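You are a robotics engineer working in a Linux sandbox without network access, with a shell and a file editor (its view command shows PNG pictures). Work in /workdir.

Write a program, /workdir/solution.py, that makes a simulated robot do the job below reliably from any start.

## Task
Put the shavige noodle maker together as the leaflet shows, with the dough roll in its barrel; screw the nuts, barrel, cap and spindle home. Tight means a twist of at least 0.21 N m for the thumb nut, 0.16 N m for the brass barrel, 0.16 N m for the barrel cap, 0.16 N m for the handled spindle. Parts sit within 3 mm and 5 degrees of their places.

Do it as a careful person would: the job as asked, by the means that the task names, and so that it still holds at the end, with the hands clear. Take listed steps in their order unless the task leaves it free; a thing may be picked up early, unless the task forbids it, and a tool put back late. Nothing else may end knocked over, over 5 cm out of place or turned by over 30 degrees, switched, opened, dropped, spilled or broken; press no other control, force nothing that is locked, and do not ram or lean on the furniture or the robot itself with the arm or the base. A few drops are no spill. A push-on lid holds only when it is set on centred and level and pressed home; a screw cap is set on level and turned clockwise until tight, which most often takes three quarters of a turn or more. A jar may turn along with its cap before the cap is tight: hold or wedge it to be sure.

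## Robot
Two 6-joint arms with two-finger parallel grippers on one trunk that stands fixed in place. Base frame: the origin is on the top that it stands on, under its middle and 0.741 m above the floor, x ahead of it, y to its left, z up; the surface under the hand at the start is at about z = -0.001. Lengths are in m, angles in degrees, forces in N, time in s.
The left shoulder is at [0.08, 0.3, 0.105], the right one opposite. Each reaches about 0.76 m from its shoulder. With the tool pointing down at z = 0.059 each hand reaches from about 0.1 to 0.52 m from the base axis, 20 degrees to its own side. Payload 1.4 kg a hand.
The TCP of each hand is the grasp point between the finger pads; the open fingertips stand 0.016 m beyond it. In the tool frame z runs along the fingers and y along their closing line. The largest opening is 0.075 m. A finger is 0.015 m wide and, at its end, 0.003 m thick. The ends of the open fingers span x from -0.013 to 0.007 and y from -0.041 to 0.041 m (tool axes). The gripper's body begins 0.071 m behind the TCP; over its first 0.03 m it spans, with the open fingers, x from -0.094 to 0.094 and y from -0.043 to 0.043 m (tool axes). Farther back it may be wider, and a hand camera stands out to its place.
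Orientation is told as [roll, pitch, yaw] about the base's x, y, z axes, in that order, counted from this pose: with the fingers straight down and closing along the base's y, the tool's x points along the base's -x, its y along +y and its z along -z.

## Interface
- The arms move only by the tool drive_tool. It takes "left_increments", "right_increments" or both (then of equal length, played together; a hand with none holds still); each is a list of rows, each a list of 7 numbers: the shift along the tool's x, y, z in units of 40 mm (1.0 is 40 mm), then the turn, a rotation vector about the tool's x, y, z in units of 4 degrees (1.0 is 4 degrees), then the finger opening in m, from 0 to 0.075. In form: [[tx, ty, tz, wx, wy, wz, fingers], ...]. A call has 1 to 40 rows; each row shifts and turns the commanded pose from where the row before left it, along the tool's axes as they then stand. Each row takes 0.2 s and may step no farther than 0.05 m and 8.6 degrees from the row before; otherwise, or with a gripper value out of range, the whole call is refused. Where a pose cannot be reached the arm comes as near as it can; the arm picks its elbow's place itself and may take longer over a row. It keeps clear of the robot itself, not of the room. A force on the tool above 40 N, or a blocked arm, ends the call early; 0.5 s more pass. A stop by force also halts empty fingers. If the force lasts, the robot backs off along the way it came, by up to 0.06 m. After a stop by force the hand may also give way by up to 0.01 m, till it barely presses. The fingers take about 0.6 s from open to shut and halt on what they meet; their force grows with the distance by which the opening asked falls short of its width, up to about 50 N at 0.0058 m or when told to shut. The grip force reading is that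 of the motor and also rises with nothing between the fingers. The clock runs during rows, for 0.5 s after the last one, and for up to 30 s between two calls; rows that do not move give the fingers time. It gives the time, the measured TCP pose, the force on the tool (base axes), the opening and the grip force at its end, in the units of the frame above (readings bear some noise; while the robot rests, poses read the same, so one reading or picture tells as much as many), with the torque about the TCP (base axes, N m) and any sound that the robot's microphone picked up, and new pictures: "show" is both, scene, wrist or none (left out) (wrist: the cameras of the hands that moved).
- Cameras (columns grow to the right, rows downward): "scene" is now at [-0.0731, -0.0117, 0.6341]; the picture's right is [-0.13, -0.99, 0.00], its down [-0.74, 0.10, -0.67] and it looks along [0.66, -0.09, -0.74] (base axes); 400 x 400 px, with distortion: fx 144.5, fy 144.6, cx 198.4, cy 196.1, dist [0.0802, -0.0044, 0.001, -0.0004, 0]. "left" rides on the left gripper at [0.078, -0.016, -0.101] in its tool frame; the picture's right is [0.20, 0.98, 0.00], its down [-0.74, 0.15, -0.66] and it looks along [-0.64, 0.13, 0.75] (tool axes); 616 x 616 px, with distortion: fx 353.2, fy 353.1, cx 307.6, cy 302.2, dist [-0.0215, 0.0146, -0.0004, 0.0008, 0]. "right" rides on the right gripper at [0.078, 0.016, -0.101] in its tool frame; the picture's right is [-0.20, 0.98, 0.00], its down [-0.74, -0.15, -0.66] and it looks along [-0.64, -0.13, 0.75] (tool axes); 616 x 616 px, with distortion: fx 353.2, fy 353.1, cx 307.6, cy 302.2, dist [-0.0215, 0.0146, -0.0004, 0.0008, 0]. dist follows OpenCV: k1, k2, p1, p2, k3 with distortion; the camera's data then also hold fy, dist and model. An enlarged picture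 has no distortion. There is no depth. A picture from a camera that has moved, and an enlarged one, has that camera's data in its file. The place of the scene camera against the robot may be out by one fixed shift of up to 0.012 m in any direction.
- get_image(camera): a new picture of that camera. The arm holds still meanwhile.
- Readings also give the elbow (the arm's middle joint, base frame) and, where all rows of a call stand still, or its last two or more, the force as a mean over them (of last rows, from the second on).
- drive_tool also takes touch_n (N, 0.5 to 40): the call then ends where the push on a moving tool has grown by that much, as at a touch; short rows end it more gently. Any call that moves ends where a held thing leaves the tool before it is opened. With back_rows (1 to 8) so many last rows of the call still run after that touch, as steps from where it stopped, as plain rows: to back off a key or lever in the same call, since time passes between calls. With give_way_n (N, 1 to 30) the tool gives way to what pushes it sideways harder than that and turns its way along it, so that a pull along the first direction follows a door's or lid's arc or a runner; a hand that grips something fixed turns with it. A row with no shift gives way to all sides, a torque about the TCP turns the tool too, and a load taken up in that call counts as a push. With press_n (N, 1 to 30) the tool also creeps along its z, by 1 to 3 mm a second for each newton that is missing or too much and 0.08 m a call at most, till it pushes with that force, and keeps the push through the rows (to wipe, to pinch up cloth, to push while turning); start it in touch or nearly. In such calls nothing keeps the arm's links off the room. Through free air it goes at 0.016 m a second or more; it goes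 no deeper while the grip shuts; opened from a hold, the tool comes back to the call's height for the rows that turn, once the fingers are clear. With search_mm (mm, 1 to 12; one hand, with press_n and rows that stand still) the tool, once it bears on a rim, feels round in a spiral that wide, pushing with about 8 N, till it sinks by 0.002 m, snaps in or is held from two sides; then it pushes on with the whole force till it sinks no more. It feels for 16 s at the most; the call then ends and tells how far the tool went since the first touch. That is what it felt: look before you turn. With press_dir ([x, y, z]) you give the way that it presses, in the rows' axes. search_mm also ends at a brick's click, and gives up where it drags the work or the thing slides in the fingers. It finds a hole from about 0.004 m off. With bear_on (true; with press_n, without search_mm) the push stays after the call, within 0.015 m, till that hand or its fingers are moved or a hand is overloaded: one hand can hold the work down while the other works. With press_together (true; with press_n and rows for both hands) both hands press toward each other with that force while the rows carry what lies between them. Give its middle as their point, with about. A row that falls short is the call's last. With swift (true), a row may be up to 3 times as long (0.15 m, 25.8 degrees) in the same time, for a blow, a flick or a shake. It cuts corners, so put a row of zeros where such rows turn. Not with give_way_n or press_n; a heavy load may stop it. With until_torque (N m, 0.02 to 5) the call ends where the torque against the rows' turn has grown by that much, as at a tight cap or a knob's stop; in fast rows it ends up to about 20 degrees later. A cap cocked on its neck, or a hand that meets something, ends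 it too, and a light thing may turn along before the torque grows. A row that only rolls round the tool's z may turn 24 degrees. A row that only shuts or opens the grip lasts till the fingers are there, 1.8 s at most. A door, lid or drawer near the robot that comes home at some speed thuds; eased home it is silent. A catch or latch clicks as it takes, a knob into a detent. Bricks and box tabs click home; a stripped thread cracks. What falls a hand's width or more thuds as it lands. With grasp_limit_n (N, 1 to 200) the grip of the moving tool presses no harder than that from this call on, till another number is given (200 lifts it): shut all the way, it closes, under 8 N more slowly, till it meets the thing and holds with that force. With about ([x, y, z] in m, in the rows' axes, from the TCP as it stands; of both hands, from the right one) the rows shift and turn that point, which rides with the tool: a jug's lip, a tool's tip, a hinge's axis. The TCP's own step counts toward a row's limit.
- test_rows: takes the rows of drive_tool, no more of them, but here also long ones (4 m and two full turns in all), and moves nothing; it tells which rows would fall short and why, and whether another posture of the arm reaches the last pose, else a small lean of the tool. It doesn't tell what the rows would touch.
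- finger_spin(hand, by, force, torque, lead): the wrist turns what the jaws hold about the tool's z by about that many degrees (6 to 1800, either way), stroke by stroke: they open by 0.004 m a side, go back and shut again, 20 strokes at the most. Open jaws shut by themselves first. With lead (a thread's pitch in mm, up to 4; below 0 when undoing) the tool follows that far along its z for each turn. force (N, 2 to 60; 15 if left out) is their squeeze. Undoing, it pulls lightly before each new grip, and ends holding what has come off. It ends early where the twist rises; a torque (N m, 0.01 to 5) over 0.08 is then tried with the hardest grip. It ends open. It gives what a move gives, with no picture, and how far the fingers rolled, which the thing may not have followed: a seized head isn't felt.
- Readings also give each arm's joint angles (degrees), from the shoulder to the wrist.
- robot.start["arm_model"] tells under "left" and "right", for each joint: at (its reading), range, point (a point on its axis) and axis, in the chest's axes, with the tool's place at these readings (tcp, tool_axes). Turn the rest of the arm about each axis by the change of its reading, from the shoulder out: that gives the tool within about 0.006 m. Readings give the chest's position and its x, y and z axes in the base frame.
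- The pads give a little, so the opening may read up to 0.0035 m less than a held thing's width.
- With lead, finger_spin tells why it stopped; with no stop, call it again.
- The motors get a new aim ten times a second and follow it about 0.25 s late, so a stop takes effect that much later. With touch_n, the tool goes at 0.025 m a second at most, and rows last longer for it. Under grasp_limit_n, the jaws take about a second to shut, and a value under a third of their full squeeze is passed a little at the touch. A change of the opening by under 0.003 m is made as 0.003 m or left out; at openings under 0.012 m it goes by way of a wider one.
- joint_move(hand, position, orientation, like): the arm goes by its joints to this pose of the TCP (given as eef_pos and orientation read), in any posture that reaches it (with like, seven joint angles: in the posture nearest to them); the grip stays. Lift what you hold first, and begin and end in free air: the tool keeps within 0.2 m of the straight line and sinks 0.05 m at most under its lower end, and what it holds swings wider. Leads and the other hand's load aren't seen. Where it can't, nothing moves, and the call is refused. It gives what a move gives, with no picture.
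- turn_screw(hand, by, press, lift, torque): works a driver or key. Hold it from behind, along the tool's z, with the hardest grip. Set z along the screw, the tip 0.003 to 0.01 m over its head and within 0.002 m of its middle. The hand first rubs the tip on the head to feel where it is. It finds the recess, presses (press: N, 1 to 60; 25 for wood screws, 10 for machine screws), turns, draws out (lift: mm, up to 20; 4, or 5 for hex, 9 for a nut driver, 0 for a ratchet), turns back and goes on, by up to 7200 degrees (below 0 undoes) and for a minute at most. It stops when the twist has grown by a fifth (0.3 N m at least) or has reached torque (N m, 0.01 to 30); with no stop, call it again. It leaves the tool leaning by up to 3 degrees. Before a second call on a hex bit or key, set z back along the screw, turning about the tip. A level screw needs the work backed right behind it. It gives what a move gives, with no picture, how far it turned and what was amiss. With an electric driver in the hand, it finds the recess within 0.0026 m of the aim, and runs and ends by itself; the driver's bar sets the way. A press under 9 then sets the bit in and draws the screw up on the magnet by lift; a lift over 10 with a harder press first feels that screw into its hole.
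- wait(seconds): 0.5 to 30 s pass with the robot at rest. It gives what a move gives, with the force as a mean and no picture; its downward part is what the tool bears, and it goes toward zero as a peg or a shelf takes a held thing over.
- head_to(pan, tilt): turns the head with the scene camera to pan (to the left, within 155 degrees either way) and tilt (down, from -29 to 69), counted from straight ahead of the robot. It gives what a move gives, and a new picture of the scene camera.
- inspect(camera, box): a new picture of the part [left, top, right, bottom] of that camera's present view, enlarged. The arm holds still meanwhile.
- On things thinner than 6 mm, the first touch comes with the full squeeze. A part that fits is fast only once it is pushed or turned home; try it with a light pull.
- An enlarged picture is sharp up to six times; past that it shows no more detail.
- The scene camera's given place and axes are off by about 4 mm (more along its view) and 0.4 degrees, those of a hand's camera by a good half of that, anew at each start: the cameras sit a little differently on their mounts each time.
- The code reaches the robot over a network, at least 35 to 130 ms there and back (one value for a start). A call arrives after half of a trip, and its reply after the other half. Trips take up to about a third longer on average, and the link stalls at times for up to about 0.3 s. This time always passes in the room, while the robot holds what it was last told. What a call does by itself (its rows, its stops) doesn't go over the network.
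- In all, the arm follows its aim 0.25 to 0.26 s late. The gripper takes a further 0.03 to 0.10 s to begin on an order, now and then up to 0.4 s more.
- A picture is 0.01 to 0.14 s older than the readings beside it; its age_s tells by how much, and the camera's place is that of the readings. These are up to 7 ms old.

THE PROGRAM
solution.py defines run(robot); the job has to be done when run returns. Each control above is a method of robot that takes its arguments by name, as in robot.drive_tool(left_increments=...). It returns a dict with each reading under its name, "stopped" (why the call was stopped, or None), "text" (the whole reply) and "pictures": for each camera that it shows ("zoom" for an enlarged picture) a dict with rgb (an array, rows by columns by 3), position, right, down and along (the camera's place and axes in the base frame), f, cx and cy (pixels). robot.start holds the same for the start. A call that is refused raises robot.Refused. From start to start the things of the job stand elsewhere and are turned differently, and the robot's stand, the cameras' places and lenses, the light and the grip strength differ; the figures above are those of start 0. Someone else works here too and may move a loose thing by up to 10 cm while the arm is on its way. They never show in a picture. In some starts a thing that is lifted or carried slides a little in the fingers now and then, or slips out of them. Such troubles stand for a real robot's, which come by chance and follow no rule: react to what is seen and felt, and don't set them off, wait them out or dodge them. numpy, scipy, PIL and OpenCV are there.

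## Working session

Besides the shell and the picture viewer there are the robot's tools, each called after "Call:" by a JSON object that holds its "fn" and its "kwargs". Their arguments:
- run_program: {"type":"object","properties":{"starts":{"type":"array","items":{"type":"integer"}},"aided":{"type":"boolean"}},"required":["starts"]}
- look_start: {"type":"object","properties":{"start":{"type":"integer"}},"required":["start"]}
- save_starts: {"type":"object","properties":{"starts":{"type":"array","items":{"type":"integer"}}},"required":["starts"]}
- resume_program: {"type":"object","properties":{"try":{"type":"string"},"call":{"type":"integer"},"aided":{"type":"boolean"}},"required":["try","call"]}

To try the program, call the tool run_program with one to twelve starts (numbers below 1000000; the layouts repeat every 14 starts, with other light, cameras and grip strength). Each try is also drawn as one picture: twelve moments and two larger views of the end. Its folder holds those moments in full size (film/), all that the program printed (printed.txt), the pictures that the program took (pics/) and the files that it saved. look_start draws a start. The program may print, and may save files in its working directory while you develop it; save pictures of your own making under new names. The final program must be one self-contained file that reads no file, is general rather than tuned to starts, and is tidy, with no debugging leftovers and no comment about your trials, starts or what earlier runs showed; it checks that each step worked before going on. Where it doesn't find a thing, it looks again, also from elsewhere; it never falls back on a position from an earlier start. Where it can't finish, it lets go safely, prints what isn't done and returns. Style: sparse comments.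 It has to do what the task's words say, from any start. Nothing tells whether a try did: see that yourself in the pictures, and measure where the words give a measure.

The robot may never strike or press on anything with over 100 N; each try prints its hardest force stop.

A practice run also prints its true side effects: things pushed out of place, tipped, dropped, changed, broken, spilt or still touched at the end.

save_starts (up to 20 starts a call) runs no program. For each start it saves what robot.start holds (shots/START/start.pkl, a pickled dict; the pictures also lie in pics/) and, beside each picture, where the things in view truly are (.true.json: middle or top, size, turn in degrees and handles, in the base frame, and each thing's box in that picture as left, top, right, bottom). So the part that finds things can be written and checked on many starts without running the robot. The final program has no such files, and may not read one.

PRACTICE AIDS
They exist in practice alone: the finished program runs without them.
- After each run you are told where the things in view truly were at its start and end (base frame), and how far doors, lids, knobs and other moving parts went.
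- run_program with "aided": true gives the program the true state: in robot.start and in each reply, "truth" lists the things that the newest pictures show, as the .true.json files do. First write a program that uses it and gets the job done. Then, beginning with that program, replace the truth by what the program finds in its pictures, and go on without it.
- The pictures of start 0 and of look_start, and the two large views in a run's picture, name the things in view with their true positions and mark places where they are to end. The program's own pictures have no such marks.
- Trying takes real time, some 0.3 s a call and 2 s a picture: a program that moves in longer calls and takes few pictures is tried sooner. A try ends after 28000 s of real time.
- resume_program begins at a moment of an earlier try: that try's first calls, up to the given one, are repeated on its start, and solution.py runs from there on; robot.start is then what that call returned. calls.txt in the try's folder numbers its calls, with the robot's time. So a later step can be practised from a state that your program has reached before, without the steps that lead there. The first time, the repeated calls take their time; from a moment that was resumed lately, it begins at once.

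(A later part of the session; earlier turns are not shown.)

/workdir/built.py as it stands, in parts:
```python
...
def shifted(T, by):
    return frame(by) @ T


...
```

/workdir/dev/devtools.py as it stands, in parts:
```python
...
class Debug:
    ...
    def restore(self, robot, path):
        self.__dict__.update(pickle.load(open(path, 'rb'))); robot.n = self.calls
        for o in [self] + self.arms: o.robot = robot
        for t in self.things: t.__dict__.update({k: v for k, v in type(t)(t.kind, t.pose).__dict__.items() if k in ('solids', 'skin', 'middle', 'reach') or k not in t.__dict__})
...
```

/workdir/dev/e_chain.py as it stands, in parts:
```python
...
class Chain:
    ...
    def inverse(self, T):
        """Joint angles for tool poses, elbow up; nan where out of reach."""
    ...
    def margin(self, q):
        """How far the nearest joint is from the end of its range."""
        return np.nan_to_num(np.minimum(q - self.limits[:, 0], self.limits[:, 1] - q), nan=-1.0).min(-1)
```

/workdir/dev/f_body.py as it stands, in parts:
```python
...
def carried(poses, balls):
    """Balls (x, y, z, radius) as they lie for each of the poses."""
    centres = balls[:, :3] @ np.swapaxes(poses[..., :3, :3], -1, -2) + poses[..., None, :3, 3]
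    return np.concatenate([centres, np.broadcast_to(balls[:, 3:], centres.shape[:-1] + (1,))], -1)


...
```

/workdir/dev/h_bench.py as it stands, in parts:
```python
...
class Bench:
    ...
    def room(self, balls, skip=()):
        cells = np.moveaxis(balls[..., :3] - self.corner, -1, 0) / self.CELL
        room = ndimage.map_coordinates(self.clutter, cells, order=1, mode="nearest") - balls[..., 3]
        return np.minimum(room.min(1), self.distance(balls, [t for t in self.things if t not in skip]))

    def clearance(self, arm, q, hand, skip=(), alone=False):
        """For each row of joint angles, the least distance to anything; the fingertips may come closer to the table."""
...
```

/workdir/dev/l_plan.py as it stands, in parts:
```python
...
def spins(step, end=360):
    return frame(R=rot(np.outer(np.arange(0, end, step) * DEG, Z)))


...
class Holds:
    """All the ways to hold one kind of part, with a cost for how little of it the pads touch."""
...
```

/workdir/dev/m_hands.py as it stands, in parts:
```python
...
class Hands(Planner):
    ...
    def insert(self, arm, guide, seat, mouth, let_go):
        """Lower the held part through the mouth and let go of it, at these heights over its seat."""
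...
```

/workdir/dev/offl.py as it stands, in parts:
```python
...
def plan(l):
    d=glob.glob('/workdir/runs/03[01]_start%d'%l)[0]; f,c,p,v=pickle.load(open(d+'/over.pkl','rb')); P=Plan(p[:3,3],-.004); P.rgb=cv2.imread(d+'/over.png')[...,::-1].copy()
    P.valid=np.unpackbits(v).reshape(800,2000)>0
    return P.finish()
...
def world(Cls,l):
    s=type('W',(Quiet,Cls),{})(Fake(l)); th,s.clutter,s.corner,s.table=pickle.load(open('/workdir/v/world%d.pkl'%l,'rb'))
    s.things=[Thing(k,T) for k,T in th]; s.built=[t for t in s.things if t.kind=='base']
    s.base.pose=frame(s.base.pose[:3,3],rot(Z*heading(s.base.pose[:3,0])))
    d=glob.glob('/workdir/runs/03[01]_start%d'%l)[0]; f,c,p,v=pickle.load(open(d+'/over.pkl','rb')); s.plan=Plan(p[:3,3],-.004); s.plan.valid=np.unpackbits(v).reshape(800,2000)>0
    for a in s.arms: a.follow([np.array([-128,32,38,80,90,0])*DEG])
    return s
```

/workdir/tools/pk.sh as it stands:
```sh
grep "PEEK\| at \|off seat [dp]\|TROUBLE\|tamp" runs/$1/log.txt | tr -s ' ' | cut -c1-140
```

Call:
{"fn": "resume_program", "kwargs": {"try": "050_start52", "call": 521, "aided": true}}

```text
start 52: the program ran to its end; ended at 1256 s after 234 calls; force stops 0; side effects: none; picture: runs/053_start52/film.png
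truly, at the start (base frame, m): steel catch cup middle [0.058, -0.578, 0.009], turned -86.0 degrees; teak leg middle [0.243, -0.066, 0.024], turned 138.0 degrees; teak leg middle [0.42, -0.02, 0.024], turned -164.0 degrees; teak leg middle [0.222, -0.191, 0.024], turned 34.0 degrees; three-armed collar middle [0.424, -0.134, 0.004], turned -13.0 degrees; noodle sieve middle [0.211, -0.526, 0.0], turned 36.0 degrees; steamed dough roll middle [0.446, -0.312, 0.012], turned -173.0 degrees; teak piston middle [0.16, -0.649, 0.007], turned -163.0 degrees; thumb nut middle [0.251, -0.015, 0.002], turned 111.0 degrees; thumb nut middle [0.168, -0.1, 0.002], turned -85.0 degrees; thumb nut middle [0.155, -0.446, 0.002], turned -122.0 degrees; brass barrel middle [0.321, -0.475, 0.031], turned 100.0 degrees; barrel cap middle [0.291, -0.581, 0.014], turned 82.0 degrees; handled spindle middle [0.405, -0.646, 0.032], turned -2.0 degrees; chilli powder cup middle [0.411, 0.215, 0.014], turned 88.0 degrees; round spice tin middle [0.341, 0.372, 0.027], turned -92.0 degrees
truly, at the end (base frame, m): steel catch cup middle [0.323, -0.337, 0.021], turned 4.0 degrees; teak leg middle [0.287, -0.393, 0.036], turned 64.0 degrees; teak leg middle [0.388, -0.34, 0.036], turned 138.0 degrees; teak leg middle [0.292, -0.278, 0.036], turned 32.0 degrees; three-armed collar middle [0.339, -0.338, 0.076], turned -93.0 degrees; thumb nut middle [0.291, -0.279, 0.082], turned 34.0 degrees; thumb nut middle [0.287, -0.393, 0.082], turned -180.0 degrees; brass barrel middle [0.323, -0.337, 0.111], turned 119.0 degrees; barrel cap middle [0.323, -0.337, 0.157], turned 119.0 degrees; handled spindle middle [0.323, -0.337, 0.196], turned 19.0 degrees
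real 683 cpu 50 486876
601 1025s TROUBLE the spindle is not where it was
```

```bash
cd /workdir && sh tools/pk.sh 053_start52 | sed 's/sieve \[[^]]*\] t[0-9]*//'; grep "enter\|lowered\|strain\|height" runs/053_start52/log.txt | tr -s ' '
```

```text
538 912s tamp [-1.09 0.08 5.58 0.04 0.67 -0. ] [-0.2 0.4 6.6]
539 914s tamp [ 0.57 -1.33 -1.93 0.29 0.42 -0. ] [ 0.2 -2.2 -2.6]
540 914s tamp [-0.08 -1.62 1.03 0.22 0.65 -0. ] [ 5.7 -1.2 6.2]
541 914s PEEK held piston [ 322. -336. 141.] t1 barrel [ 322. -337. 111.] t0
544 917s PEEK released piston [ 322. -336. 142.] t1 barrel [ 322. -337. 111.] t0
545 917s off seat piston [-0.36 0.98 -0.03] 1.24
546 917s PEEK end piston [ 322. -336. 142.] t1 barrel [ 322. -337. 111.] t0
563 936s PEEK held piston [ 322. -336. 142.] t1 barrel [ 322. -337. 111.] t0
566 938s PEEK released piston [ 322. -336. 142.] t1 barrel [ 322. -337. 111.] t0
598 1008s PEEK end piston [ 322. -336. 142.] t1 barrel [ 323. -337. 111.] t0
601 1025s TROUBLE the spindle is not where it was
673 1148s PEEK held piston [ 323. -336. 142.] t1 barrel [ 323. -337. 111.] t0
676 1150s PEEK released piston [ 323. -336. 142.] t1 barrel [ 323. -337. 111.] t0
753 1249s PEEK end piston [ 322. -336. 142.] t2 barrel [ 323. -337. 111.] t0
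536 910s enter [ 0.83 -0.43 5.19 -0.57 -2.59 0. ] [ 1.5 -1.4 1.4]
537 912s lowered [-0.45 -0.15 0.77 -0.01 0.68 -0. ] [ 2.9 -1.4 3.6]
561 934s enter [ 0.04 0.07 3.28 -0.05 0.29 0. ] [-0.7 -0.6 1.2]
562 936s lowered [ 0.25 0.37 0.21 0.05 0.24 -0. ] [-3.1 -0.9 -2.7]
567 938s height 9.0
594 1005s strain cap 0.62 61.78
597 1008s height 0.11
670 1143s enter [ 0.08 0.38 2.75 0.12 -2.72 -0. ] [-2.6 0.4 5.2]
671 1145s lowered [ 0.13 -0.82 -0.75 -0.04 0.06 0. ] [2.4 0.5 5. ]
679 1159s height 15.67
741 1233s height 0.46
749 1246s strain spindle 0.83 -2.05
752 1249s height 0.37
```

```bash
cd /workdir; sed -n '/STEP 13/,$p' runs/050_start47/log.txt | grep -v "target\|arrived\|side \|cross \|grip \|crank\|PEEK" | tr -s ' ' | cut -c1-140 | head -50; cat dev/k_survey.py; cat dev/offl.py
```

```text
619 1008s STEP 13 spindle
619 1008s TROUBLE no hand can bring the spindle to its place
650 1067s found spindle 0.74 [ 553.79 -654.73 7.98] [-0.92 -0.39 -0.01]
652 1077s examined spindle score 0.64 seen 1.00 [ 1.61 1.4 -0.39 -0.38 -0.95 0.04]
654 1083s examined spindle score 0.76 seen 1.00 [ 1.22 1.67 -1.54 -0.48 0.64 0.12]
654 1083s identify spindle 11.85 [ 555.51 -653.25 6.25] 89.4 [-3. -4. 9. 12.]
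654 1083s TROUBLE no hand can bring the spindle to its place
684 1145s found spindle 0.65 [ 553.5 -654.5 7.69] [-0.92 -0.39 0.01]
686 1155s examined spindle score 0.65 seen 1.00 [ 1.97 1.55 -0.37 -0.06 -1.36 -0.09]
688 1161s examined spindle score 0.76 seen 1.00 [ 1.88 2.4 -1.13 -0.17 -0.11 0.02]
688 1161s identify spindle 11.78 [ 555.46 -652.96 6.33] 90.93 [-1. -4. 12. 12.]
688 1161s TROUBLE no hand can bring the spindle to its place
718 1223s found spindle 0.61 [ 498.77 -672.8 9.11] [0.92 0.39 0.07]
722 1234s examined spindle score 0.15 seen 1.00 [-1.61 -0.14 -0.3 -0.27 -0.07 -0.26]
726 1239s examined spindle score 0.47 seen 1.00 [-0.24 -1.11 -1.19 0.47 -0.44 0.24]
726 1239s identify spindle 6.56 [ 499.57 -674.54 6.35] 84.21 [-1. -2. 6. 7.]
726 1239s found spindle 0.45 [ 551.97 -651.82 7.97] [-0.93 -0.36 0.01]
728 1246s examined spindle score 0.40 seen 1.00 [ 1.65 0.95 0.85 -0.61 0.77 -0.07]
730 1252s examined spindle score 0.75 seen 1.00 [ 2.37 0.53 -1.88 2.54 0.85 1.43]
730 1252s identify spindle 12.14 [ 554.96 -652.37 5.95] 86.64 [-3. -3. 12. 12.]
730 1252s move spindle stop 1 lean 30.0 16.6 cost 10.83 3.13 5.8 25.77
734 1274s check spindle score 0.51 seen 1.00 [-10.99 -1.79 1.84 -0.86 0.12 -0.36]
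739 1278s check spindle score 0.46 seen 0.87 [ 4.79 4.93 -1.18 2.23 -2.05 0.44]
739 1278s miss [ 2.73 3.9 -3.66 2.24 -1.96 0.58]
740 1280s miss [ 0.52 2.25 -1.54 1.88 -1.18 0.4 ]
741 1281s miss [ 0.05 1.69 -1.72 1.61 -0.94 0.69]
742 1282s miss [-0.78 0.57 -1.5 1.23 -0.54 0.83]
744 1284s shut 14.6
747 1294s held spindle score 0.50 seen 0.68 [ 3.1 6.04 2.77 2.65 1.56 -1.12]
748 1296s set down [ 0.72 -0.5 -2.01 0.26 0.26 -0.38]
754 1299s check spindle score 0.59 seen 1.00 [ 0.12 0.75 0.66 2.01 -1.38 0.48]
754 1299s move spindle goal 1 lean 75.0 12.0 cost 3.9 3.08 9.27 0.0
756 1316s check spindle score 0.53 seen 0.69 [-0.01 -1.51 -0.85 3.66 -1.44 1.34]
758 1319s check spindle score 0.55 seen 0.64 [ 1.4 0.97 3.26 -1.05 4.52 -0.21]
758 1319s miss [ 2.22 1.74 -0.55 -1.18 4.67 -0.16]
759 1320s miss [ 0.58 1.06 -0.39 0.05 -0.51 0.27]
760 1321s shut 11.1
767 1339s held spindle score 0.68 seen 0.42 [ 6.31 -4.46 -0.67 -4.78 -8.22 -1.01]
771 1342s held spindle score 0.62 seen 0.43 [ 3.61 -2.36 0.42 -3.25 -3.62 -0. ]
772 1342s align [-0.65 0.68 -3. 0.47 0.14 0. ]
774 1343s held spindle score 0.60 seen 0.41 [-0.74 0.64 0.29 -0.58 -0.15 0.64]
775 1343s align [ 0.13 0.19 -1.32 0.28 0.71 0.01]
777 1344s held spindle score 0.64 seen 0.31 [-0.88 0.92 0.15 0.01 0.25 1.05]
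778 1344s enter [-0.77 0.65 3.38 0.91 0.88 0. ] [-2.3 -0.9 1.5]
779 1346s lowered [-0.38 0.21 0.56 0.04 0.12 0. ] [-3.6 2.9 -1.4]
788 1363s gauge spindle score 0.67 seen 0.97 [ 0.19 -0.3 -0.4 -0.53 -0.7 -28.26]
788 1363s off seat spindle [ 0.1 0.34 15.6 ] 1.18
788 1363s height 15.66
852 1436s gauge spindle score 0.77 seen 0.96 [ 0.55 -0.03 -0.97 0.38 -0.33 3.93]
852 1436s height -0.84
from j_find import *


class Survey(Sight):
    """Finding the parts, and mapping whatever else stands on the table."""

    def __init__(self, robot):
        super().__init__(robot)
        self.plan, self.refuted, self.last_seen = None, [], {}

    def park(self, arm, outward=128):
        posture = np.array([-outward, 32, 38, 80, 90, 0]) * DEG
        if abs(arm.q - posture).max() > 6 * DEG:
            self.travel(arm, posture)

    def make_way(self, arm):
        self.park(self.other(arm))

    def unshaded(self, plan, holder=None):
        """The pixels that the robot itself does not hide."""
        mask, rays = np.ones(plan.SIZE, np.uint8), unit(np.array(box(*[(-1, 0, 1)] * 3), float))
        groups = [(POLE[:2] if holder is None else POLE, 0.012)]
        for arm in self.arms:
            *links, hand = arm.hull.balls(arm.q, arm.hull.hand(arm.width))
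            groups += [(link, 0.014) for link in (links[:3] if arm is holder else links)]
            groups += [] if arm is holder else [(hand[::-3], 0.018)]
        for balls, margin in groups:
            for rim in balls[:, None, :3] + (balls[:, None, 3:] + margin) * rays:
                if rim[:, 2].max() < plan.pose[2, 3] - 0.02:
                    cv2.fillConvexPoly(mask, cv2.convexHull(np.int32(plan.project(rim))), 0)
        return mask > 0

    def overview(self, plan):
        """Piece the table together from the scene camera while the arms stand aside."""
        cells = plan.on_plane(np.mgrid[5:plan.SIZE[1]:10, 5:plan.SIZE[0]:10].T.reshape(-1, 2), self.table)
        pixels, size = self.raw_pixels(None, cells), len(self.lens["rgb"])
        reach = np.min([norm(cells - arm.chain.points[0], axis=1) for arm in self.arms], 0)
        wanted, tiles = (reach < 0.76) & (abs(pixels / size - 0.5).max(1) < 0.49), pixels // (size / 6.4) @ [1, 8]
        for inward in (None, *self.arms):
            for arm in sorted(self.arms, key=lambda a: a is inward):
                self.park(arm, -45 if arm is inward else 128)
            clear = self.unshaded(plan)
            todo = wanted & (clear & ~plan.valid)[5::10, 5::10].ravel()
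            for tile in np.unique(tiles[todo]):
                if (todo & (tiles == tile)).sum() > 8:
                    plan.paste(self.look(None, cells[todo & (tiles == tile)]), clear)
        return plan.finish()

    def hover(self, point, slant):
        """Bring the nearer hand that gets there to where it sees the point from about that far off the vertical."""
        for arm in self.nearest(point):
            self.make_way(arm)
            arm.opening = OPEN
            choices = self.viewpoints(arm, point, 0.24 - 0.08 * slant, 0.42 - 0.15 * slant, 0.12)
            if len(choices):
                eyes = (arm.chain.forward(choices) @ arm.mount)[:, :3, 3]
                self.travel(arm, choices[abs(np.arccos(unit(eyes - point)[:, 2]) - slant).argmin()])
                return arm
        return None

    def glance(self, place):
        """The table around a place, from above."""
        point = np.r_[place[:2], self.table]
        arm = self.hover(point, 0)
        if not arm:
            return None
        view = self.look(arm, point + np.array(box((-0.17, 0.17), (-0.17, 0.17), (0,))))
        plan = Plan(view.pose[:3, 3], self.table)
        plan.paste(view, self.unshaded(plan, arm) & plan.where(view.sees))
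        return plan.finish()

    def missing(self, kinds):
        return [kind for kind in kinds if sum(t.kind == kind for t in self.things) < LOOKS[kind][0]]

    def lose(self, thing):
        self.things.remove(thing)
        self.refuted.append(thing)
        self.last_seen[thing.kind] = thing.centre

    def identify(self, thing, views):
        """Try a part in each way that it can lie, and keep the pose that the views agree on best."""
        point, options = thing.centre, []
        ground = self.table + 0.012 * (norm(point[:2] - self.base.pose[:2, 3]) < 0.082)
        for tilt in (0,) + TILTS[thing.kind]:
            poses = [resting(thing.kind, tilt, yaw) for yaw in headings(thing.kind, tilt, 10)]
            poses = [shifted(pose, np.r_[(point - apply(pose, thing.middle))[:2], ground]) for pose in poses]
            for view in views:
                fit = self.match(thing, view, spread((8, 8, 3), (2, 2, 5 * (len(poses) > 1))), poses, thorough=True)
                fits = [fit if other is view else self.match(thing, other, spread(2, 2), [fit.pose]) for other in views]
                options.append((sum(f.evidence for f in fits), fit.pose))
        thing.evidence, thing.pose = max(options, key=lambda option: option[0], default=(0, thing.pose))
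        self.log("identify", thing.kind, thing.evidence, thing.centre / MM, np.arccos(thing.pose[2, 2]) / DEG, np.array([o[0] for o in options]).round())

    def examine(self, thing):
        """Take two close looks at what seems to be a part."""
        ball, views = thing.centre + (thing.reach + 0.028) * np.vstack([np.eye(3), -np.eye(3)]), []
        for slant in (10 * DEG, 45 * DEG):
            arm = self.hover(thing.centre, slant)
            if arm:
                views.append(self.look(arm, ball))
                self.debug("examined", views[-1], [thing], Fit(thing.solids, thing.pose, spread(1, 1), views[-1:]))
        self.identify(thing, views)

    def take_stock(self, plan, kinds):
        for kind in self.missing(kinds):
            found, lost = [], [t.centre for t in self.refuted if t.kind == kind]
            for fit in plan.candidates(kind, self.things, bool(lost)):
                thing = Thing(kind, fit.pose)
                doubts = sum(norm(centre - thing.centre) < 0.015 for centre in lost)
                if kind == "spindle" and fit.pose[2, 2] > 0.9:
                    feet = [apply(t.pose, 6 * MM * Z) for t in self.things if t.kind == "holder"]
                    if feet and norm(feet[0][:2] - thing.centre[:2]) < 0.02:
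                        thing.pose[:3, 3] = feet[0]
                    else:
                        doubts += 3
                found.append((fit.score * 0.8 ** doubts / (STALE if lost else 1), thing))
            tried = []
            for score, thing in sorted(found, key=lambda f: -f[0]):
                if (score < LOOKS[kind][2] or len(tried) > 2 or not self.missing([kind])
                        or any(norm(t.centre - thing.centre) < 0.02 for t in self.things + tried if t.kind == kind)):
                    continue
                self.log("found", kind, score, thing.centre / MM, thing.pose[:3, 2])
                if lost:
                    self.examine(thing)
                if lost and thing.evidence < 9:
                    tried.append(thing)
                else:
                    self.admit(thing, 4 if lost else 11)
            self.refuted += tried
        self.debug_plan(plan)

    def admit(self, thing, margin):
        self.things.append(thing)
        self.plan.own |= self.plan.silhouette([thing], margin)
        thing.evidence = 0
        if thing.kind == "base":
            self.built.append(thing)
            self.table = self.plan.table = thing.pose[2, 3]

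    def map_clutter(self):
        """Distances to all else that the overview shows: small things are taken as low, large ones as leaning back."""
        plan, known = self.plan, self.plan.own | self.plan.silhouette(self.plates, 11)
        small = ndimage.binary_fill_holes(plan.rims & ~known & ~plan.large) & ~known
        small = cv2.morphologyEx(np.uint8(small), cv2.MORPH_OPEN, np.ones((9, 9))) > 0
        self.corner = np.r_[plan.CORNER, self.table]
        cells = self.corner + self.CELL * np.moveaxis(np.mgrid[:100, :250, :40], 0, -1)
        heights = cells[..., 2] - self.table
        depth = self.CELL * plan.at(plan.core, cells[:, :, :1]).cumsum(0)
        standing = np.logical_and.accumulate(plan.at(plan.large | ~plan.valid, cells), 2) & (heights < 2.5 * depth)
        taken = standing | plan.at(small, cells) & (heights < 0.045) & ~plan.at(known, cells[:, :, :1])
        taken[-1] = True
        self.clutter = np.float32(ndimage.distance_transform_edt(~taken) - 0.4) * self.CELL

    def seek(self, kinds, afresh=True):
        """Look for what is missing over the whole table, then from the hands: where it was lost, and place by place."""
        near = [self.last_seen[kind] for kind in self.missing(kinds) if kind in self.last_seen]
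        blind = [scale * thing.centre for thing in self.built[:1] for scale in (1.35, 1)]
        blind += [(0.14, -0.42), (0.14, 0.42), (0.1, 0)]
        grid = [(x, y) for x in (0.45, 0.25, 0.6, 0.06) for y in (-0.12, -0.36, 0.12, -0.6, 0.36, 0.6)]
        for count, place in enumerate([None] * afresh + near + blind + grid):
            if not self.missing(kinds):
                return
            plan = self.overview(copy.copy(self.plan).wipe()) if place is None else self.glance(place)
            if plan:
                if near:
                    plan.mark_fresh(self.plan)
                self.take_stock(plan, kinds if near else LOOKS)
                for thing in sorted(self.refuted, key=lambda t: -t.evidence):
                    if thing.evidence > max(9 - count, 4.5) and thing.kind in self.missing(kinds):
                        self.admit(thing, 4)
                self.map_clutter()
        if self.missing(kinds):
            raise Trouble("no %s is to be found" % self.missing(kinds)[0])
import importlib, glob, os
globals().update(vars(importlib.import_module(sorted(os.path.basename(f)[:-3] for f in glob.glob('/workdir/dev/?_*.py'))[-1])))
from devtools import *
from fake import Fake
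from aid import KIND, all_truth
def plan(l):
    d=glob.glob('/workdir/runs/03[01]_start%d'%l)[0]; f,c,p,v=pickle.load(open(d+'/over.pkl','rb')); P=Plan(p[:3,3],-.004); P.rgb=cv2.imread(d+'/over.png')[...,::-1].copy()
    P.valid=np.unpackbits(v).reshape(800,2000)>0
    return P.finish()
class Quiet:
    def log(s,*a): pass
    debug=debug_plan=save=log
def world(Cls,l):
    s=type('W',(Quiet,Cls),{})(Fake(l)); th,s.clutter,s.corner,s.table=pickle.load(open('/workdir/v/world%d.pkl'%l,'rb'))
    s.things=[Thing(k,T) for k,T in th]; s.built=[t for t in s.things if t.kind=='base']
    s.base.pose=frame(s.base.pose[:3,3],rot(Z*heading(s.base.pose[:3,0])))
    d=glob.glob('/workdir/runs/03[01]_start%d'%l)[0]; f,c,p,v=pickle.load(open(d+'/over.pkl','rb')); s.plan=Plan(p[:3,3],-.004); s.plan.valid=np.unpackbits(v).reshape(800,2000)>0
    for a in s.arms: a.follow([np.array([-128,32,38,80,90,0])*DEG])
    return s
```

```bash
cd /workdir && grep "found spindle\|found holder" runs/*_start47/log.txt runs/*_start33/log.txt runs/*_start19/log.txt runs/*_start5/log.txt 2>/dev/null | tr -s ' '| cut -c1-150 | head -20; ls runs/050_start47/dbg/*plan.jpg; python - <<'E'
import cv2,glob
f=sorted(glob.glob('/workdir/runs/050_start47/dbg/*plan.jpg'))[2]; im=cv2.imread(f); print(im.shape); cv2.imwrite('/workdir/v/a.png',im)
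E
```

```text
runs/050_start47/log.txt:84 162s found holder 0.91 [ 442.39 -619.59 17.47] [-0. -0.01 1. ]
runs/050_start47/log.txt:84 162s found spindle 0.54 [ 556.96 -657.89 5.3 ] [-0.92 -0.38 -0.03]
runs/050_start47/log.txt:650 1067s found spindle 0.74 [ 553.79 -654.73 7.98] [-0.92 -0.39 -0.01]
runs/050_start47/log.txt:684 1145s found spindle 0.65 [ 553.5 -654.5 7.69] [-0.92 -0.39 0.01]
runs/050_start47/log.txt:718 1223s found spindle 0.61 [ 498.77 -672.8 9.11] [0.92 0.39 0.07]
runs/050_start47/log.txt:726 1239s found spindle 0.45 [ 551.97 -651.82 7.97] [-0.93 -0.36 0.01]
runs/045_start33/log.txt:88 178s found holder 0.87 [ 444.36 -620.48 12.18] [ 0.01 -0.01 1. ]
runs/045_start33/log.txt:88 178s found spindle 0.59 [ 551.54 -651.5 5.19] [-0.92 -0.39 0.04]
runs/045_start33/log.txt:648 1119s found spindle 0.58 [ 553.04 -650.05 2.8 ] [-0.91 -0.41 0.01]
runs/045_start33/log.txt:652 1135s found spindle 0.47 [ 509.64 -682.83 -0.96] [ 0.89 0.45 -0.03]
runs/045_start33/log.txt:658 1155s found spindle 0.72 [ 558.52 -653.51 0.97] [-0.9 -0.44 -0.04]
runs/040_start19/log.txt:89 176s found holder 0.91 [ 445.82 -617.77 8.42] [ 0.01 -0.01 1. ]
runs/040_start19/log.txt:89 176s found spindle 0.55 [ 559.48 -654.85 -3.12] [-0.92 -0.39 -0.01]
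runs/050_start47/dbg/0035_plan.jpg
runs/050_start47/dbg/0084_plan.jpg
runs/050_start47/dbg/0654_plan.jpg
runs/050_start47/dbg/0688_plan.jpg
runs/050_start47/dbg/0730_plan.jpg
(784, 1352, 3)
```

View /workdir/v/a.png

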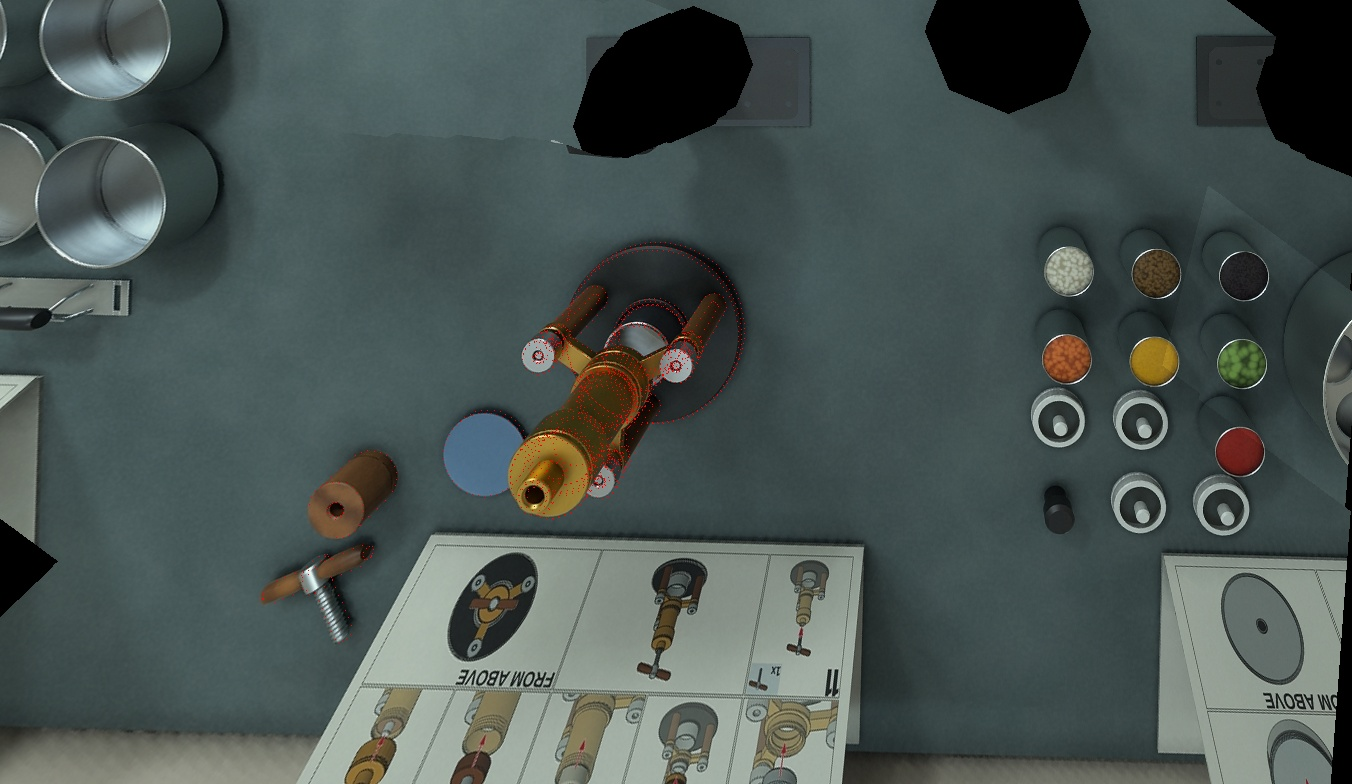

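```bash
cd /workdir && cat > tools/s47.py <<'E'
import sys; sys.path.insert(0,'dev')
from offl import *
s=world(Job,5); Debug.restore(s,s.robot,'runs/050_start47/state_13.pkl'); s.holds={k:Holds(k,s.arms[0].hull) for k in BANDS}
p=[t for t in s.things if t.kind=='spindle'][0]; print(p.centre,p.pose[:3,2],p.pose[:3,0],s.table)
p.pose=shifted(p.pose,np.array([.5555,-.653,.0063])-p.centre)
H=s.holds['spindle']; arm=s.arms[1]; print(arm.chain.points[0])
for k,pose in enumerate(p.pose@spins(180)):
  for n,T in enumerate(pose@H.tools):
    hand=arm.hull.hand(H.openings[n]); low=(carried(T,hand)[:,2]-hand[:,3]).min()-s.table
    if low<-.003: continue
    out=(T[:3,3]-arm.chain.points[0])*(1,1,0)
    q=arm.chain.inverse(shifted(T,np.array([0*out,.03*Z,.03*out]))); m=arm.chain.margin(q-arm.offsets)/DEG
    if not m[0]>-5: continue
    balls=np.concatenate(arm.hull.balls(q[:1],hand)[2:],1)
    print(k,n,'w%.0f'%(H.widths[n]/MM),'z',T[:3,2],'yz %.2f'%T[2,1],'low %.1f'%(low/MM),'m',m,'clr',s.clearance(arm,q[:2],hand,[p],True)/MM,'room',s.room(balls,[p])/MM, q[0]/DEG//1)
E
python tools/s47.py
```

```text
[ 0.56 -0.66  0.01] [-0.92 -0.38 -0.03] [ 0.38 -0.92  0.01] -0.0016478771358074858
[ 0.06 -0.3   0.06]
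0 1374 w17 z [ 0.29 -0.65 -0.7 ] yz 0.03 low -2.0 m [ 39.73  32.05 -57.3 ] clr [-8.53  0.25] room [-8.53] [-35.  63.  41.  33. 111.  26.]
1 1348 w17 z [ 0.22 -0.46 -0.86] yz 0.03 low -1.7 m [ 27.89 -57.3  -57.3 ] clr [    2.82 -1000.  ] room [2.82] [-34.  64.  34.  54. 105.  31.]
1 1349 w17 z [ 0.26 -0.56 -0.79] yz 0.03 low -2.1 m [46.35 40.12 41.18] clr [-3.1   4.69] room [-3.1] [-32.  53.  56.  36. 109.  30.]
1 1350 w17 z [ 0.29 -0.65 -0.7 ] yz 0.03 low -2.4 m [61.31 55.72 57.75] clr [-5.87  0.04] room [-5.87] [-31.  48.  71.  21. 114.  29.]
```

```bash
cd /workdir && sed -i 's/if low<-.003: continue/if low<-.009: continue/' tools/s47.py && python tools/s47.py; grep -n "def resting" -B12 -A22 dev/j_find.py; cat dev/f_body.py | head -73
```

```text
[ 0.56 -0.66  0.01] [-0.92 -0.38 -0.03] [ 0.38 -0.92  0.01] -0.0016478771358074858
[ 0.06 -0.3   0.06]
0 290 w12 z [ 0.66  0.05 -0.75] yz -0.27 low -4.0 m [ 35.93  25.41 -57.3 ] clr [2.01 9.78] room [4.86] [-40.  64.  37.  44.  62. -59.]
0 291 w12 z [ 0.74  0.11 -0.66] yz -0.27 low -4.3 m [47.65 42.06 31.49] clr [ 1.76 22.17] room [3.08] [-42.  60.  49.  33.  55. -58.]
0 318 w12 z [ 0.45 -0.34 -0.83] yz -0.51 low -5.0 m [ 39.54  31.19 -57.3 ] clr [-24.9  -21.33] room [-24.9] [-31.  62.  41.  41.  93. -58.]
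0 319 w12 z [ 0.55 -0.28 -0.79] yz -0.51 low -5.6 m [52.64 46.61 40.26] clr [-12.72 -12.04] room [-12.72] [-33.  56.  55.  30.  86. -60.]
0 320 w12 z [ 0.65 -0.2  -0.73] yz -0.51 low -6.0 m [61.46 55.86 52.19] clr [-5.87 -5.87] room [-5.87] [-36.  52.  64.  21.  78. -61.]
0 321 w12 z [ 0.73 -0.13 -0.67] yz -0.51 low -6.3 m [62.05 62.04 60.05] clr [-5.87 -2.42] room [-5.87] [-38.  50.  70.  13.  70. -62.]
0 346 w12 z [ 0.29 -0.65 -0.7 ] yz -0.71 low -7.1 m [42.63 37.41 19.99] clr [-46.2 -46.2] room [-46.2] [-25.  65.  44.  32. 118. -56.]
0 347 w12 z [ 0.41 -0.59 -0.69] yz -0.71 low -7.0 m [58.43 55.   47.42] clr [-38.7  -28.69] room [-38.7] [-27.  57.  60.  19. 110. -59.]
0 348 w12 z [ 0.52 -0.53 -0.67] yz -0.71 low -6.7 m [62.   61.99 60.27] clr [-25.2 -25.2] room [-25.2] [-29.  52.  71.  10. 102. -62.]
0 349 w12 z [ 0.62 -0.45 -0.64] yz -0.71 low -7.2 m [59.98 59.96 59.85] clr [-25.2  -22.41] room [-25.2] [-31.  48.  78.   1.  94. -64.]
0 370 w12 z [ 0.22 -0.84 -0.49] yz -0.87 low -8.8 m [43.68 43.69 40.27] clr [-46.2 -46.2] room [-46.2] [-22.  65.  54.  13. 134. -58.]
0 371 w12 z [ 0.35 -0.8  -0.49] yz -0.87 low -8.7 m [50.9  50.91 51.23] clr [-46.2  -44.89] room [-46.2] [-23.  59.  67.   1. 127. -62.]
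0 372 w12 z [ 0.46 -0.74 -0.49] yz -0.87 low -8.5 m [58.06 58.05 57.81] clr [-39.2  -38.89] room [-39.2] [-24.  54.  78. -10. 119. -66.]
0 373 w12 z [ 0.57 -0.67 -0.47] yz -0.87 low -8.4 m [55.5  55.49 55.32] clr [-35.12 -26.8 ] room [-35.12] [-26.  51.  86. -18. 111. -68.]
0 639 w12 z [ 0.66  0.05 -0.75] yz -0.27 low -3.5 m [ 26.13 -57.3  -57.3 ] clr [   -5.7 -1000. ] room [-5.7] [-39.  69.  28.  48.  63. -57.]
0 640 w12 z [ 0.74  0.11 -0.66] yz -0.27 low -3.8 m [42.48 35.87 17.67] clr [2.22 6.91] room [4.32] [-41.  62.  44.  34.  56. -57.]
0 671 w12 z [ 0.45 -0.34 -0.83] yz -0.51 low -4.6 m [ 27.24 -57.3  -57.3 ] clr [  -25.2 -1000. ] room [-25.2] [-30.  69.  29.  47.  94. -57.]
0 672 w12 z [ 0.55 -0.28 -0.79] yz -0.51 low -5.1 m [46.6  40.5  29.05] clr [-25.2  -21.84] room [-25.2] [-32.  59.  48.  33.  87. -59.]
0 673 w12 z [ 0.65 -0.2  -0.73] yz -0.51 low -5.6 m [57.36 53.   45.69] clr [-13.4 -13.1] room [-13.4] [-34.  55.  59.  23.  79. -60.]
0 674 w12 z [ 0.73 -0.13 -0.67] yz -0.51 low -5.9 m [63.24 61.38 55.12] clr [-5.87 -5.87] room [-5.87] [-36.  52.  66.  14.  71. -60.]
0 675 w12 z [ 0.81 -0.05 -0.59] yz -0.51 low -6.1 m [60.59 60.57 60.66] clr [-5.87 -5.07] room [-5.87] [-39.  51.  72.   7.  63. -61.]
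0 701 w12 z [ 0.29 -0.65 -0.7 ] yz -0.71 low -6.7 m [ 29.62  17.35 -57.3 ] clr [-46.2 -46.2] room [-46.2] [-24.  71.  31.  39. 118. -55.]
0 702 w12 z [ 0.41 -0.59 -0.69] yz -0.71 low -6.5 m [51.29 47.27 37.24] clr [-46.2  -45.05] room [-46.2] [-25.  60.  53.  23. 111. -58.]
0 703 w12 z [ 0.52 -0.53 -0.67] yz -0.71 low -6.3 m [62.32 60.54 53.63] clr [-31.6  -26.47] room [-31.6] [-27.  55.  65.  12. 103. -61.]
0 704 w12 z [ 0.62 -0.45 -0.64] yz -0.71 low -6.7 m [60.93 60.92 60.8 ] clr [-25.2 -25.2] room [-25.2] [-29.  51.  74.   4.  95. -63.]
0 705 w12 z [ 0.71 -0.37 -0.59] yz -0.71 low -7.1 m [59.4  59.39 59.32] clr [-24.69 -24.31] room [-24.69] [-32.  48.  80.  -4.  87. -64.]
0 706 w12 z [ 0.79 -0.28 -0.54] yz -0.71 low -7.3 m [58.38 58.37 58.35] clr [-15.8   -7.47] room [-15.8] [-34.  47.  85. -10.  78. -65.]
0 729 w12 z [ 0.22 -0.84 -0.49] yz -0.87 low -8.4 m [42.94 42.36 25.97] clr [-46.2 -46.2] room [-46.2] [-21.  69.  46.  18. 135. -57.]
0 730 w12 z [ 0.35 -0.8  -0.49] yz -0.87 low -8.2 m [49.93 49.95 48.41] clr [-46.2 -46.2] room [-46.2] [-22.  62.  61.   5. 128. -61.]
0 731 w12 z [ 0.46 -0.74 -0.49] yz -0.87 low -8.1 m [57.8  57.82 55.96] clr [-43.27 -39.2 ] room [-43.27] [-23.  57.  73.  -6. 120. -65.]
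0 732 w12 z [ 0.57 -0.67 -0.47] yz -0.87 low -7.9 m [56.27 56.26 56.08] clr [-39.2 -38.2] room [-39.2] [-25.  53.  81. -15. 112. -67.]
0 733 w12 z [ 0.67 -0.59 -0.45] yz -0.87 low -8.7 m [54.26 54.25 54.13] clr [-35.99 -27.37] room [-35.99] [-27.  50.  88. -23. 103. -69.]
0 1374 w17 z [ 0.29 -0.65 -0.7 ] yz 0.03 low -2.0 m [ 39.73  32.05 -57.3 ] clr [-8.53  0.25] room [-8.53] [-35.  63.  41.  33. 111.  26.]
0 1406 w17 z [ 0.44 -0.48 -0.76] yz 0.28 low -5.4 m [42.47 35.34 16.89] clr [ 0.63 19.12] room [5.7] [-40.  61.  44.  32.  95.  32.]
0 1407 w17 z [ 0.46 -0.58 -0.67] yz 0.28 low -5.6 m [59.5  55.54 48.4 ] clr [-2.45  7.56] room [-2.45] [-38.  54.  61.  16. 100.  32.]
0 1408 w17 z [ 0.47 -0.67 -0.58] yz 0.28 low -5.8 m [66.11 68.21 61.5 ] clr [-14.25  -5.05] room [-14.25] [-37.  51.  72.   2. 105.  32.]
0 1438 w17 z [ 0.61 -0.29 -0.73] yz 0.52 low -7.9 m [44.24 38.2  23.41] clr [-1.84 28.16] room [23.42] [-45.  62.  46.  29.  77.  37.]
0 1439 w17 z [ 0.62 -0.41 -0.67] yz 0.52 low -8.2 m [61.11 57.53 50.43] clr [-2.19 27.81] room [14.88] [-44.  55.  63.  14.  82.  39.]
0 1440 w17 z [ 0.61 -0.51 -0.6 ] yz 0.52 low -8.4 m [66.45 68.95 61.97] clr [-2.43 14.38] room [4.05] [-42.  50.  74.   1.  88.  40.]
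0 1441 w17 z [ 0.6  -0.61 -0.51] yz 0.52 low -8.5 m [68.57 71.6  64.65] clr [-10.71  -1.62] room [-10.71] [-40.  48.  83. -11.  95.  41.]
1 1279 w17 z [ 0.57 -0.05 -0.82] yz 0.52 low -7.3 m [37.19 30.04 21.96] clr [-8.69 17.74] room [-8.69] [-45.  61.  44.  45.  68.  33.]
1 1280 w17 z [ 0.6  -0.17 -0.78] yz 0.52 low -7.8 m [53.87 48.12 49.56] clr [-8.37 14.27] room [-8.37] [-44.  52.  63.  28.  73.  36.]
1 1281 w17 z [ 0.61 -0.29 -0.73] yz 0.52 low -8.3 m [67.42 61.95 64.16] clr [-10.76  11.04] room [-10.76] [-42.  46.  76.  15.  79.  39.]
1 1282 w17 z [ 0.62 -0.41 -0.67] yz 0.52 low -8.6 m [71.65 71.67 71.58] clr [-11.49   7.85] room [-11.49] [-40.  42.  87.   3.  85.  41.]
1 1283 w17 z [ 0.61 -0.51 -0.6 ] yz 0.52 low -8.8 m [70.31 70.32 70.28] clr [-11.77   1.95] room [-11.77] [-39.  39.  95.  -9.  91.  42.]
1 1284 w17 z [ 0.6  -0.61 -0.51] yz 0.52 low -9.0 m [69.65 69.67 69.66] clr [-12.08  -4.39] room [-12.08] [-37.  38. 101. -20.  98.  43.]
1 1313 w17 z [ 0.39 -0.26 -0.88] yz 0.28 low -4.9 m [ 33.19  24.92 -57.3 ] clr [ 0.59 22.2 ] room [0.59] [-39.  60.  41.  49.  87.  33.]
1 1314 w17 z [ 0.42 -0.37 -0.83] yz 0.28 low -5.4 m [49.61 43.55 44.99] clr [-2.01 20.36] room [-2.01] [-38.  51.  61.  33.  92.  34.]
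1 1315 w17 z [ 0.44 -0.48 -0.76] yz 0.28 low -5.8 m [63.21 57.58 59.81] clr [-4.38 18.04] room [-4.38] [-36.  45.  74.  19.  97.  35.]
1 1316 w17 z [ 0.46 -0.58 -0.67] yz 0.28 low -6.0 m [75.05 70.4  71.39] clr [-8.98 12.43] room [-8.98] [-35.  42.  84.   6. 102.  35.]
1 1317 w17 z [ 0.47 -0.67 -0.58] yz 0.28 low -6.2 m [69.98 70.   70.08] clr [-10.86   6.45] room [-10.86] [-33.  40.  92.  -6. 108.  34.]
1 1348 w17 z [ 0.22 -0.46 -0.86] yz 0.03 low -1.7 m [ 27.89 -57.3  -57.3 ] clr [    2.82 -1000.  ] room [2.82] [-34.  64.  34.  54. 105.  31.]
1 1349 w17 z [ 0.26 -0.56 -0.79] yz 0.03 low -2.1 m [46.35 40.12 41.18] clr [-3.1   4.69] room [-3.1] [-32.  53.  56.  36. 109.  30.]
1 1350 w17 z [ 0.29 -0.65 -0.7 ] yz 0.03 low -2.4 m [61.31 55.72 57.75] clr [-5.87  0.04] room [-5.87] [-31.  48.  71.  21. 114.  29.]
1 1382 w17 z [ 0.07 -0.64 -0.77] yz -0.23 low -5.1 m [ 20.  -57.3 -57.3] clr [  -30.51 -1000.  ] room [-30.51] [-29.  71.  22.  61. 121.  28.]
1 1383 w17 z [ 0.12 -0.72 -0.68] yz -0.23 low -5.4 m [45.76 39.65 38.87] clr [-34.34 -25.15] room [-34.34] [-28.  57.  53.  36. 125.  24.]
4-LOOKS = {"base": (1, "grey", 0.5), "saucer": (1, "blue", 0.3), "collar": (1, "warm", 0.4), "barrel": (1, "warm", 0.5),
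5-         "cap": (1, "warm", 0.5), "holder": (1, "warm", 0.45), "spindle": (1, "warm", 0.28), "leg": (3, "warm", 0.55),
6-         "piston": (1, "warm", 0.71), "cup": (1, "grey", 0.6), "dough": (1, "pale", 0.7), "sieve": (1, "grey", 0.72),
7-         "nut": (3, "grey", 0.68)}
8-# The tilts, other than upright, at which a part can lie on the table.
9-TILTS = {"cup": (90, 180), "leg": (90,), "collar": (180,), "nut": (47, 90, 180), "sieve": (90, 180),
10-         "barrel": (94, 180), "dough": (90,), "piston": (90, 142, 180), "cap": (90, 136, 180), "spindle": (90,)}
11-FLAT = ("plate", "saucer")
12-STALE = 0.6
13-LEAST = {"spindle": 0.35}
14-
15-
16:def resting(kind, tilt, yaw):
17-    R = rot(Z * yaw * DEG) @ rot(Y * tilt * DEG) @ rot(Z * 90 * DEG * (kind == "spindle"))
18-    return frame(-Z * (SKINS[kind] @ R[2]).min(), R)
19-
20-
21-def headings(kind, tilt, step):
22-    return range(0, 360 if tilt % 180 else PERIODS.get(kind, 1), step)
23-
24-
25-class Plan(View):
26-    """Pictures taken from one place, redrawn as if the camera looked straight down, a millimetre to the pixel."""
27-
28-    CORNER = np.array([-0.03, -1.0])
29-    SIZE = (800, 2000)
30-
31-    def __init__(self, eye, table):
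32-        self.table, self.pose = table, frame(eye, np.array([Y, X, -Z]).T)
33-        self.f, self.centre = (eye[2] - table) / MM, (eye[:2] - self.CORNER)[::-1] / MM
34-        self.wipe()
35-
36-    def wipe(self):
37-        self.rgb, self.fresh = np.zeros(self.SIZE + (3,), np.uint8), np.ones(self.SIZE, bool)
38-        self.valid, self.own = np.zeros((2,) + self.SIZE, bool)
from e_chain import *


def finger(side):
    tip = [(5.8, 0, 16), (5.8, 2.5, 16), (-4.7, 0, 16), (-4.7, 2.5, 16)]
    knee = [(5.9, 0, -10.7), (5.9, 7.5, -10.7), (-17.6, 0, 1.2), (-17.6, 6, 1.2)]
    root = [(12, 5.7, -52), (6.1, 24.6, -52), (-77, 5.7, -52), (-77, 19.7, -52)]
    pieces = [(tip + knee, [(0, 1), (0, 2), (1, 5), (2, 6)]), (knee + root, [(2, 6)]),
              (box((-91, 12), (5, 33), (-68, -52)), [])]
    return [Block(np.multiply(corners, (1, side, 1)), lines=lines) for corners, lines in pieces]


def beads(a, b, radius, count):
    return np.c_[np.linspace(a, b, count), np.full(count, radius)]


def dots(solids, steps):
    return np.vstack([np.insert(s.skin(step * MM), 3, step * MM / 6, 1) for s, step in zip(solids, steps)])


OPEN = 0.075
TIP = 0.012 * Z
FINGERS = {side: finger(side) for side in (-1, 1)}
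PALM = [Block(box((-91, 9), (-46, 46), (-80, -60))), Block(box((-100, -12), (-32, 32), (-190, -80)))]
FINGER_DOTS = {side: dots(FINGERS[side], (6, 11, 16)) for side in FINGERS}
PALM_DOTS = dots(PALM[:1], (16,))
POLE = np.vstack([beads((0, 0, 0.02), (0, 0, 0.08), 0.062, 3), beads((0, 0, 0.1), (-0.02, 0, 0.6), 0.04, 14)])
# The robot refuses a move that, by its readings, brings these balls of a finger and of an arm's foot together.
KNUCKLES = np.array([(-2.3, 0.4, 6.7, 12), (1.4, 9.9, -34.6, 12), (-31.7, 5.1, -25.7, 13)]) * MM
FOOT = beads((0, -0.07, 0.041), (0, 0.07, 0.041), 0.042, 15)


def gripper(tool, width):
    return [(FINGERS[side], tool @ frame(Y * side * width / 2)) for side in FINGERS] + [(PALM, tool)]


def carried(poses, balls):
    """Balls (x, y, z, radius) as they lie for each of the poses."""
    centres = balls[:, :3] @ np.swapaxes(poses[..., :3, :3], -1, -2) + poses[..., None, :3, 3]
    return np.concatenate([centres, np.broadcast_to(balls[:, 3:], centres.shape[:-1] + (1,))], -1)


def apart(a, b):
    """The least distance between two sets of balls."""
    p, q = a[..., :3], np.swapaxes(b[..., :3], -1, -2)
    squares = (p ** 2).sum(-1, keepdims=True) + (q ** 2).sum(-2, keepdims=True) - 2 * p @ q
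    return (np.sqrt(np.maximum(squares, 0)) - a[..., 3:] - b[..., None, :, 3]).min((-1, -2))


class Hull:
    """The room that one arm takes up, as balls."""

    def __init__(self, chain, camera):
        self.chain = chain
        foot, shoulder, elbow, wrist, side, roll = chain.points
        self.links = [np.vstack([beads(foot * (1, 1, 0.2), foot, 0.042, 3), beads(shoulder, shoulder, 0.052, 1)]),
                      beads(shoulder, elbow, 0.04, 9),
                      np.vstack([beads(elbow, elbow + 0.06 * Z, 0.046, 3), beads(elbow + 0.06 * Z, wrist, 0.036, 9)]),
                      beads(wrist + 0.03 * X, side + 0.03 * Z, 0.043, 3),
                      beads(chain.wrist, roll + 0.03 * X, 0.036, 3)]
        self.lens = np.vstack([beads(camera + (0.01, 0, -0.011), camera, 0.021, 1),
                               beads(camera, (-0.02, 0, -0.115), 0.009, 7),
                               beads((-0.086, 0, -0.09), (-0.086, 0, -0.105), 0.022, 2)])

    def hand(self, width):
        fingers = [FINGER_DOTS[side] + (0, side * width / 2, 0, 0) for side in FINGERS]
        return np.vstack(fingers + [PALM_DOTS, self.lens])

    def balls(self, q, hand):
        """The balls of each link and, last, those of the hand."""
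        links = self.chain.links(q)
        poses = [links[..., k, :, :] for k in range(5)] + [links[..., 5, :, :] @ self.chain.home]
        return [carried(pose, balls) for pose, balls in zip(poses, self.links + [hand])]
```

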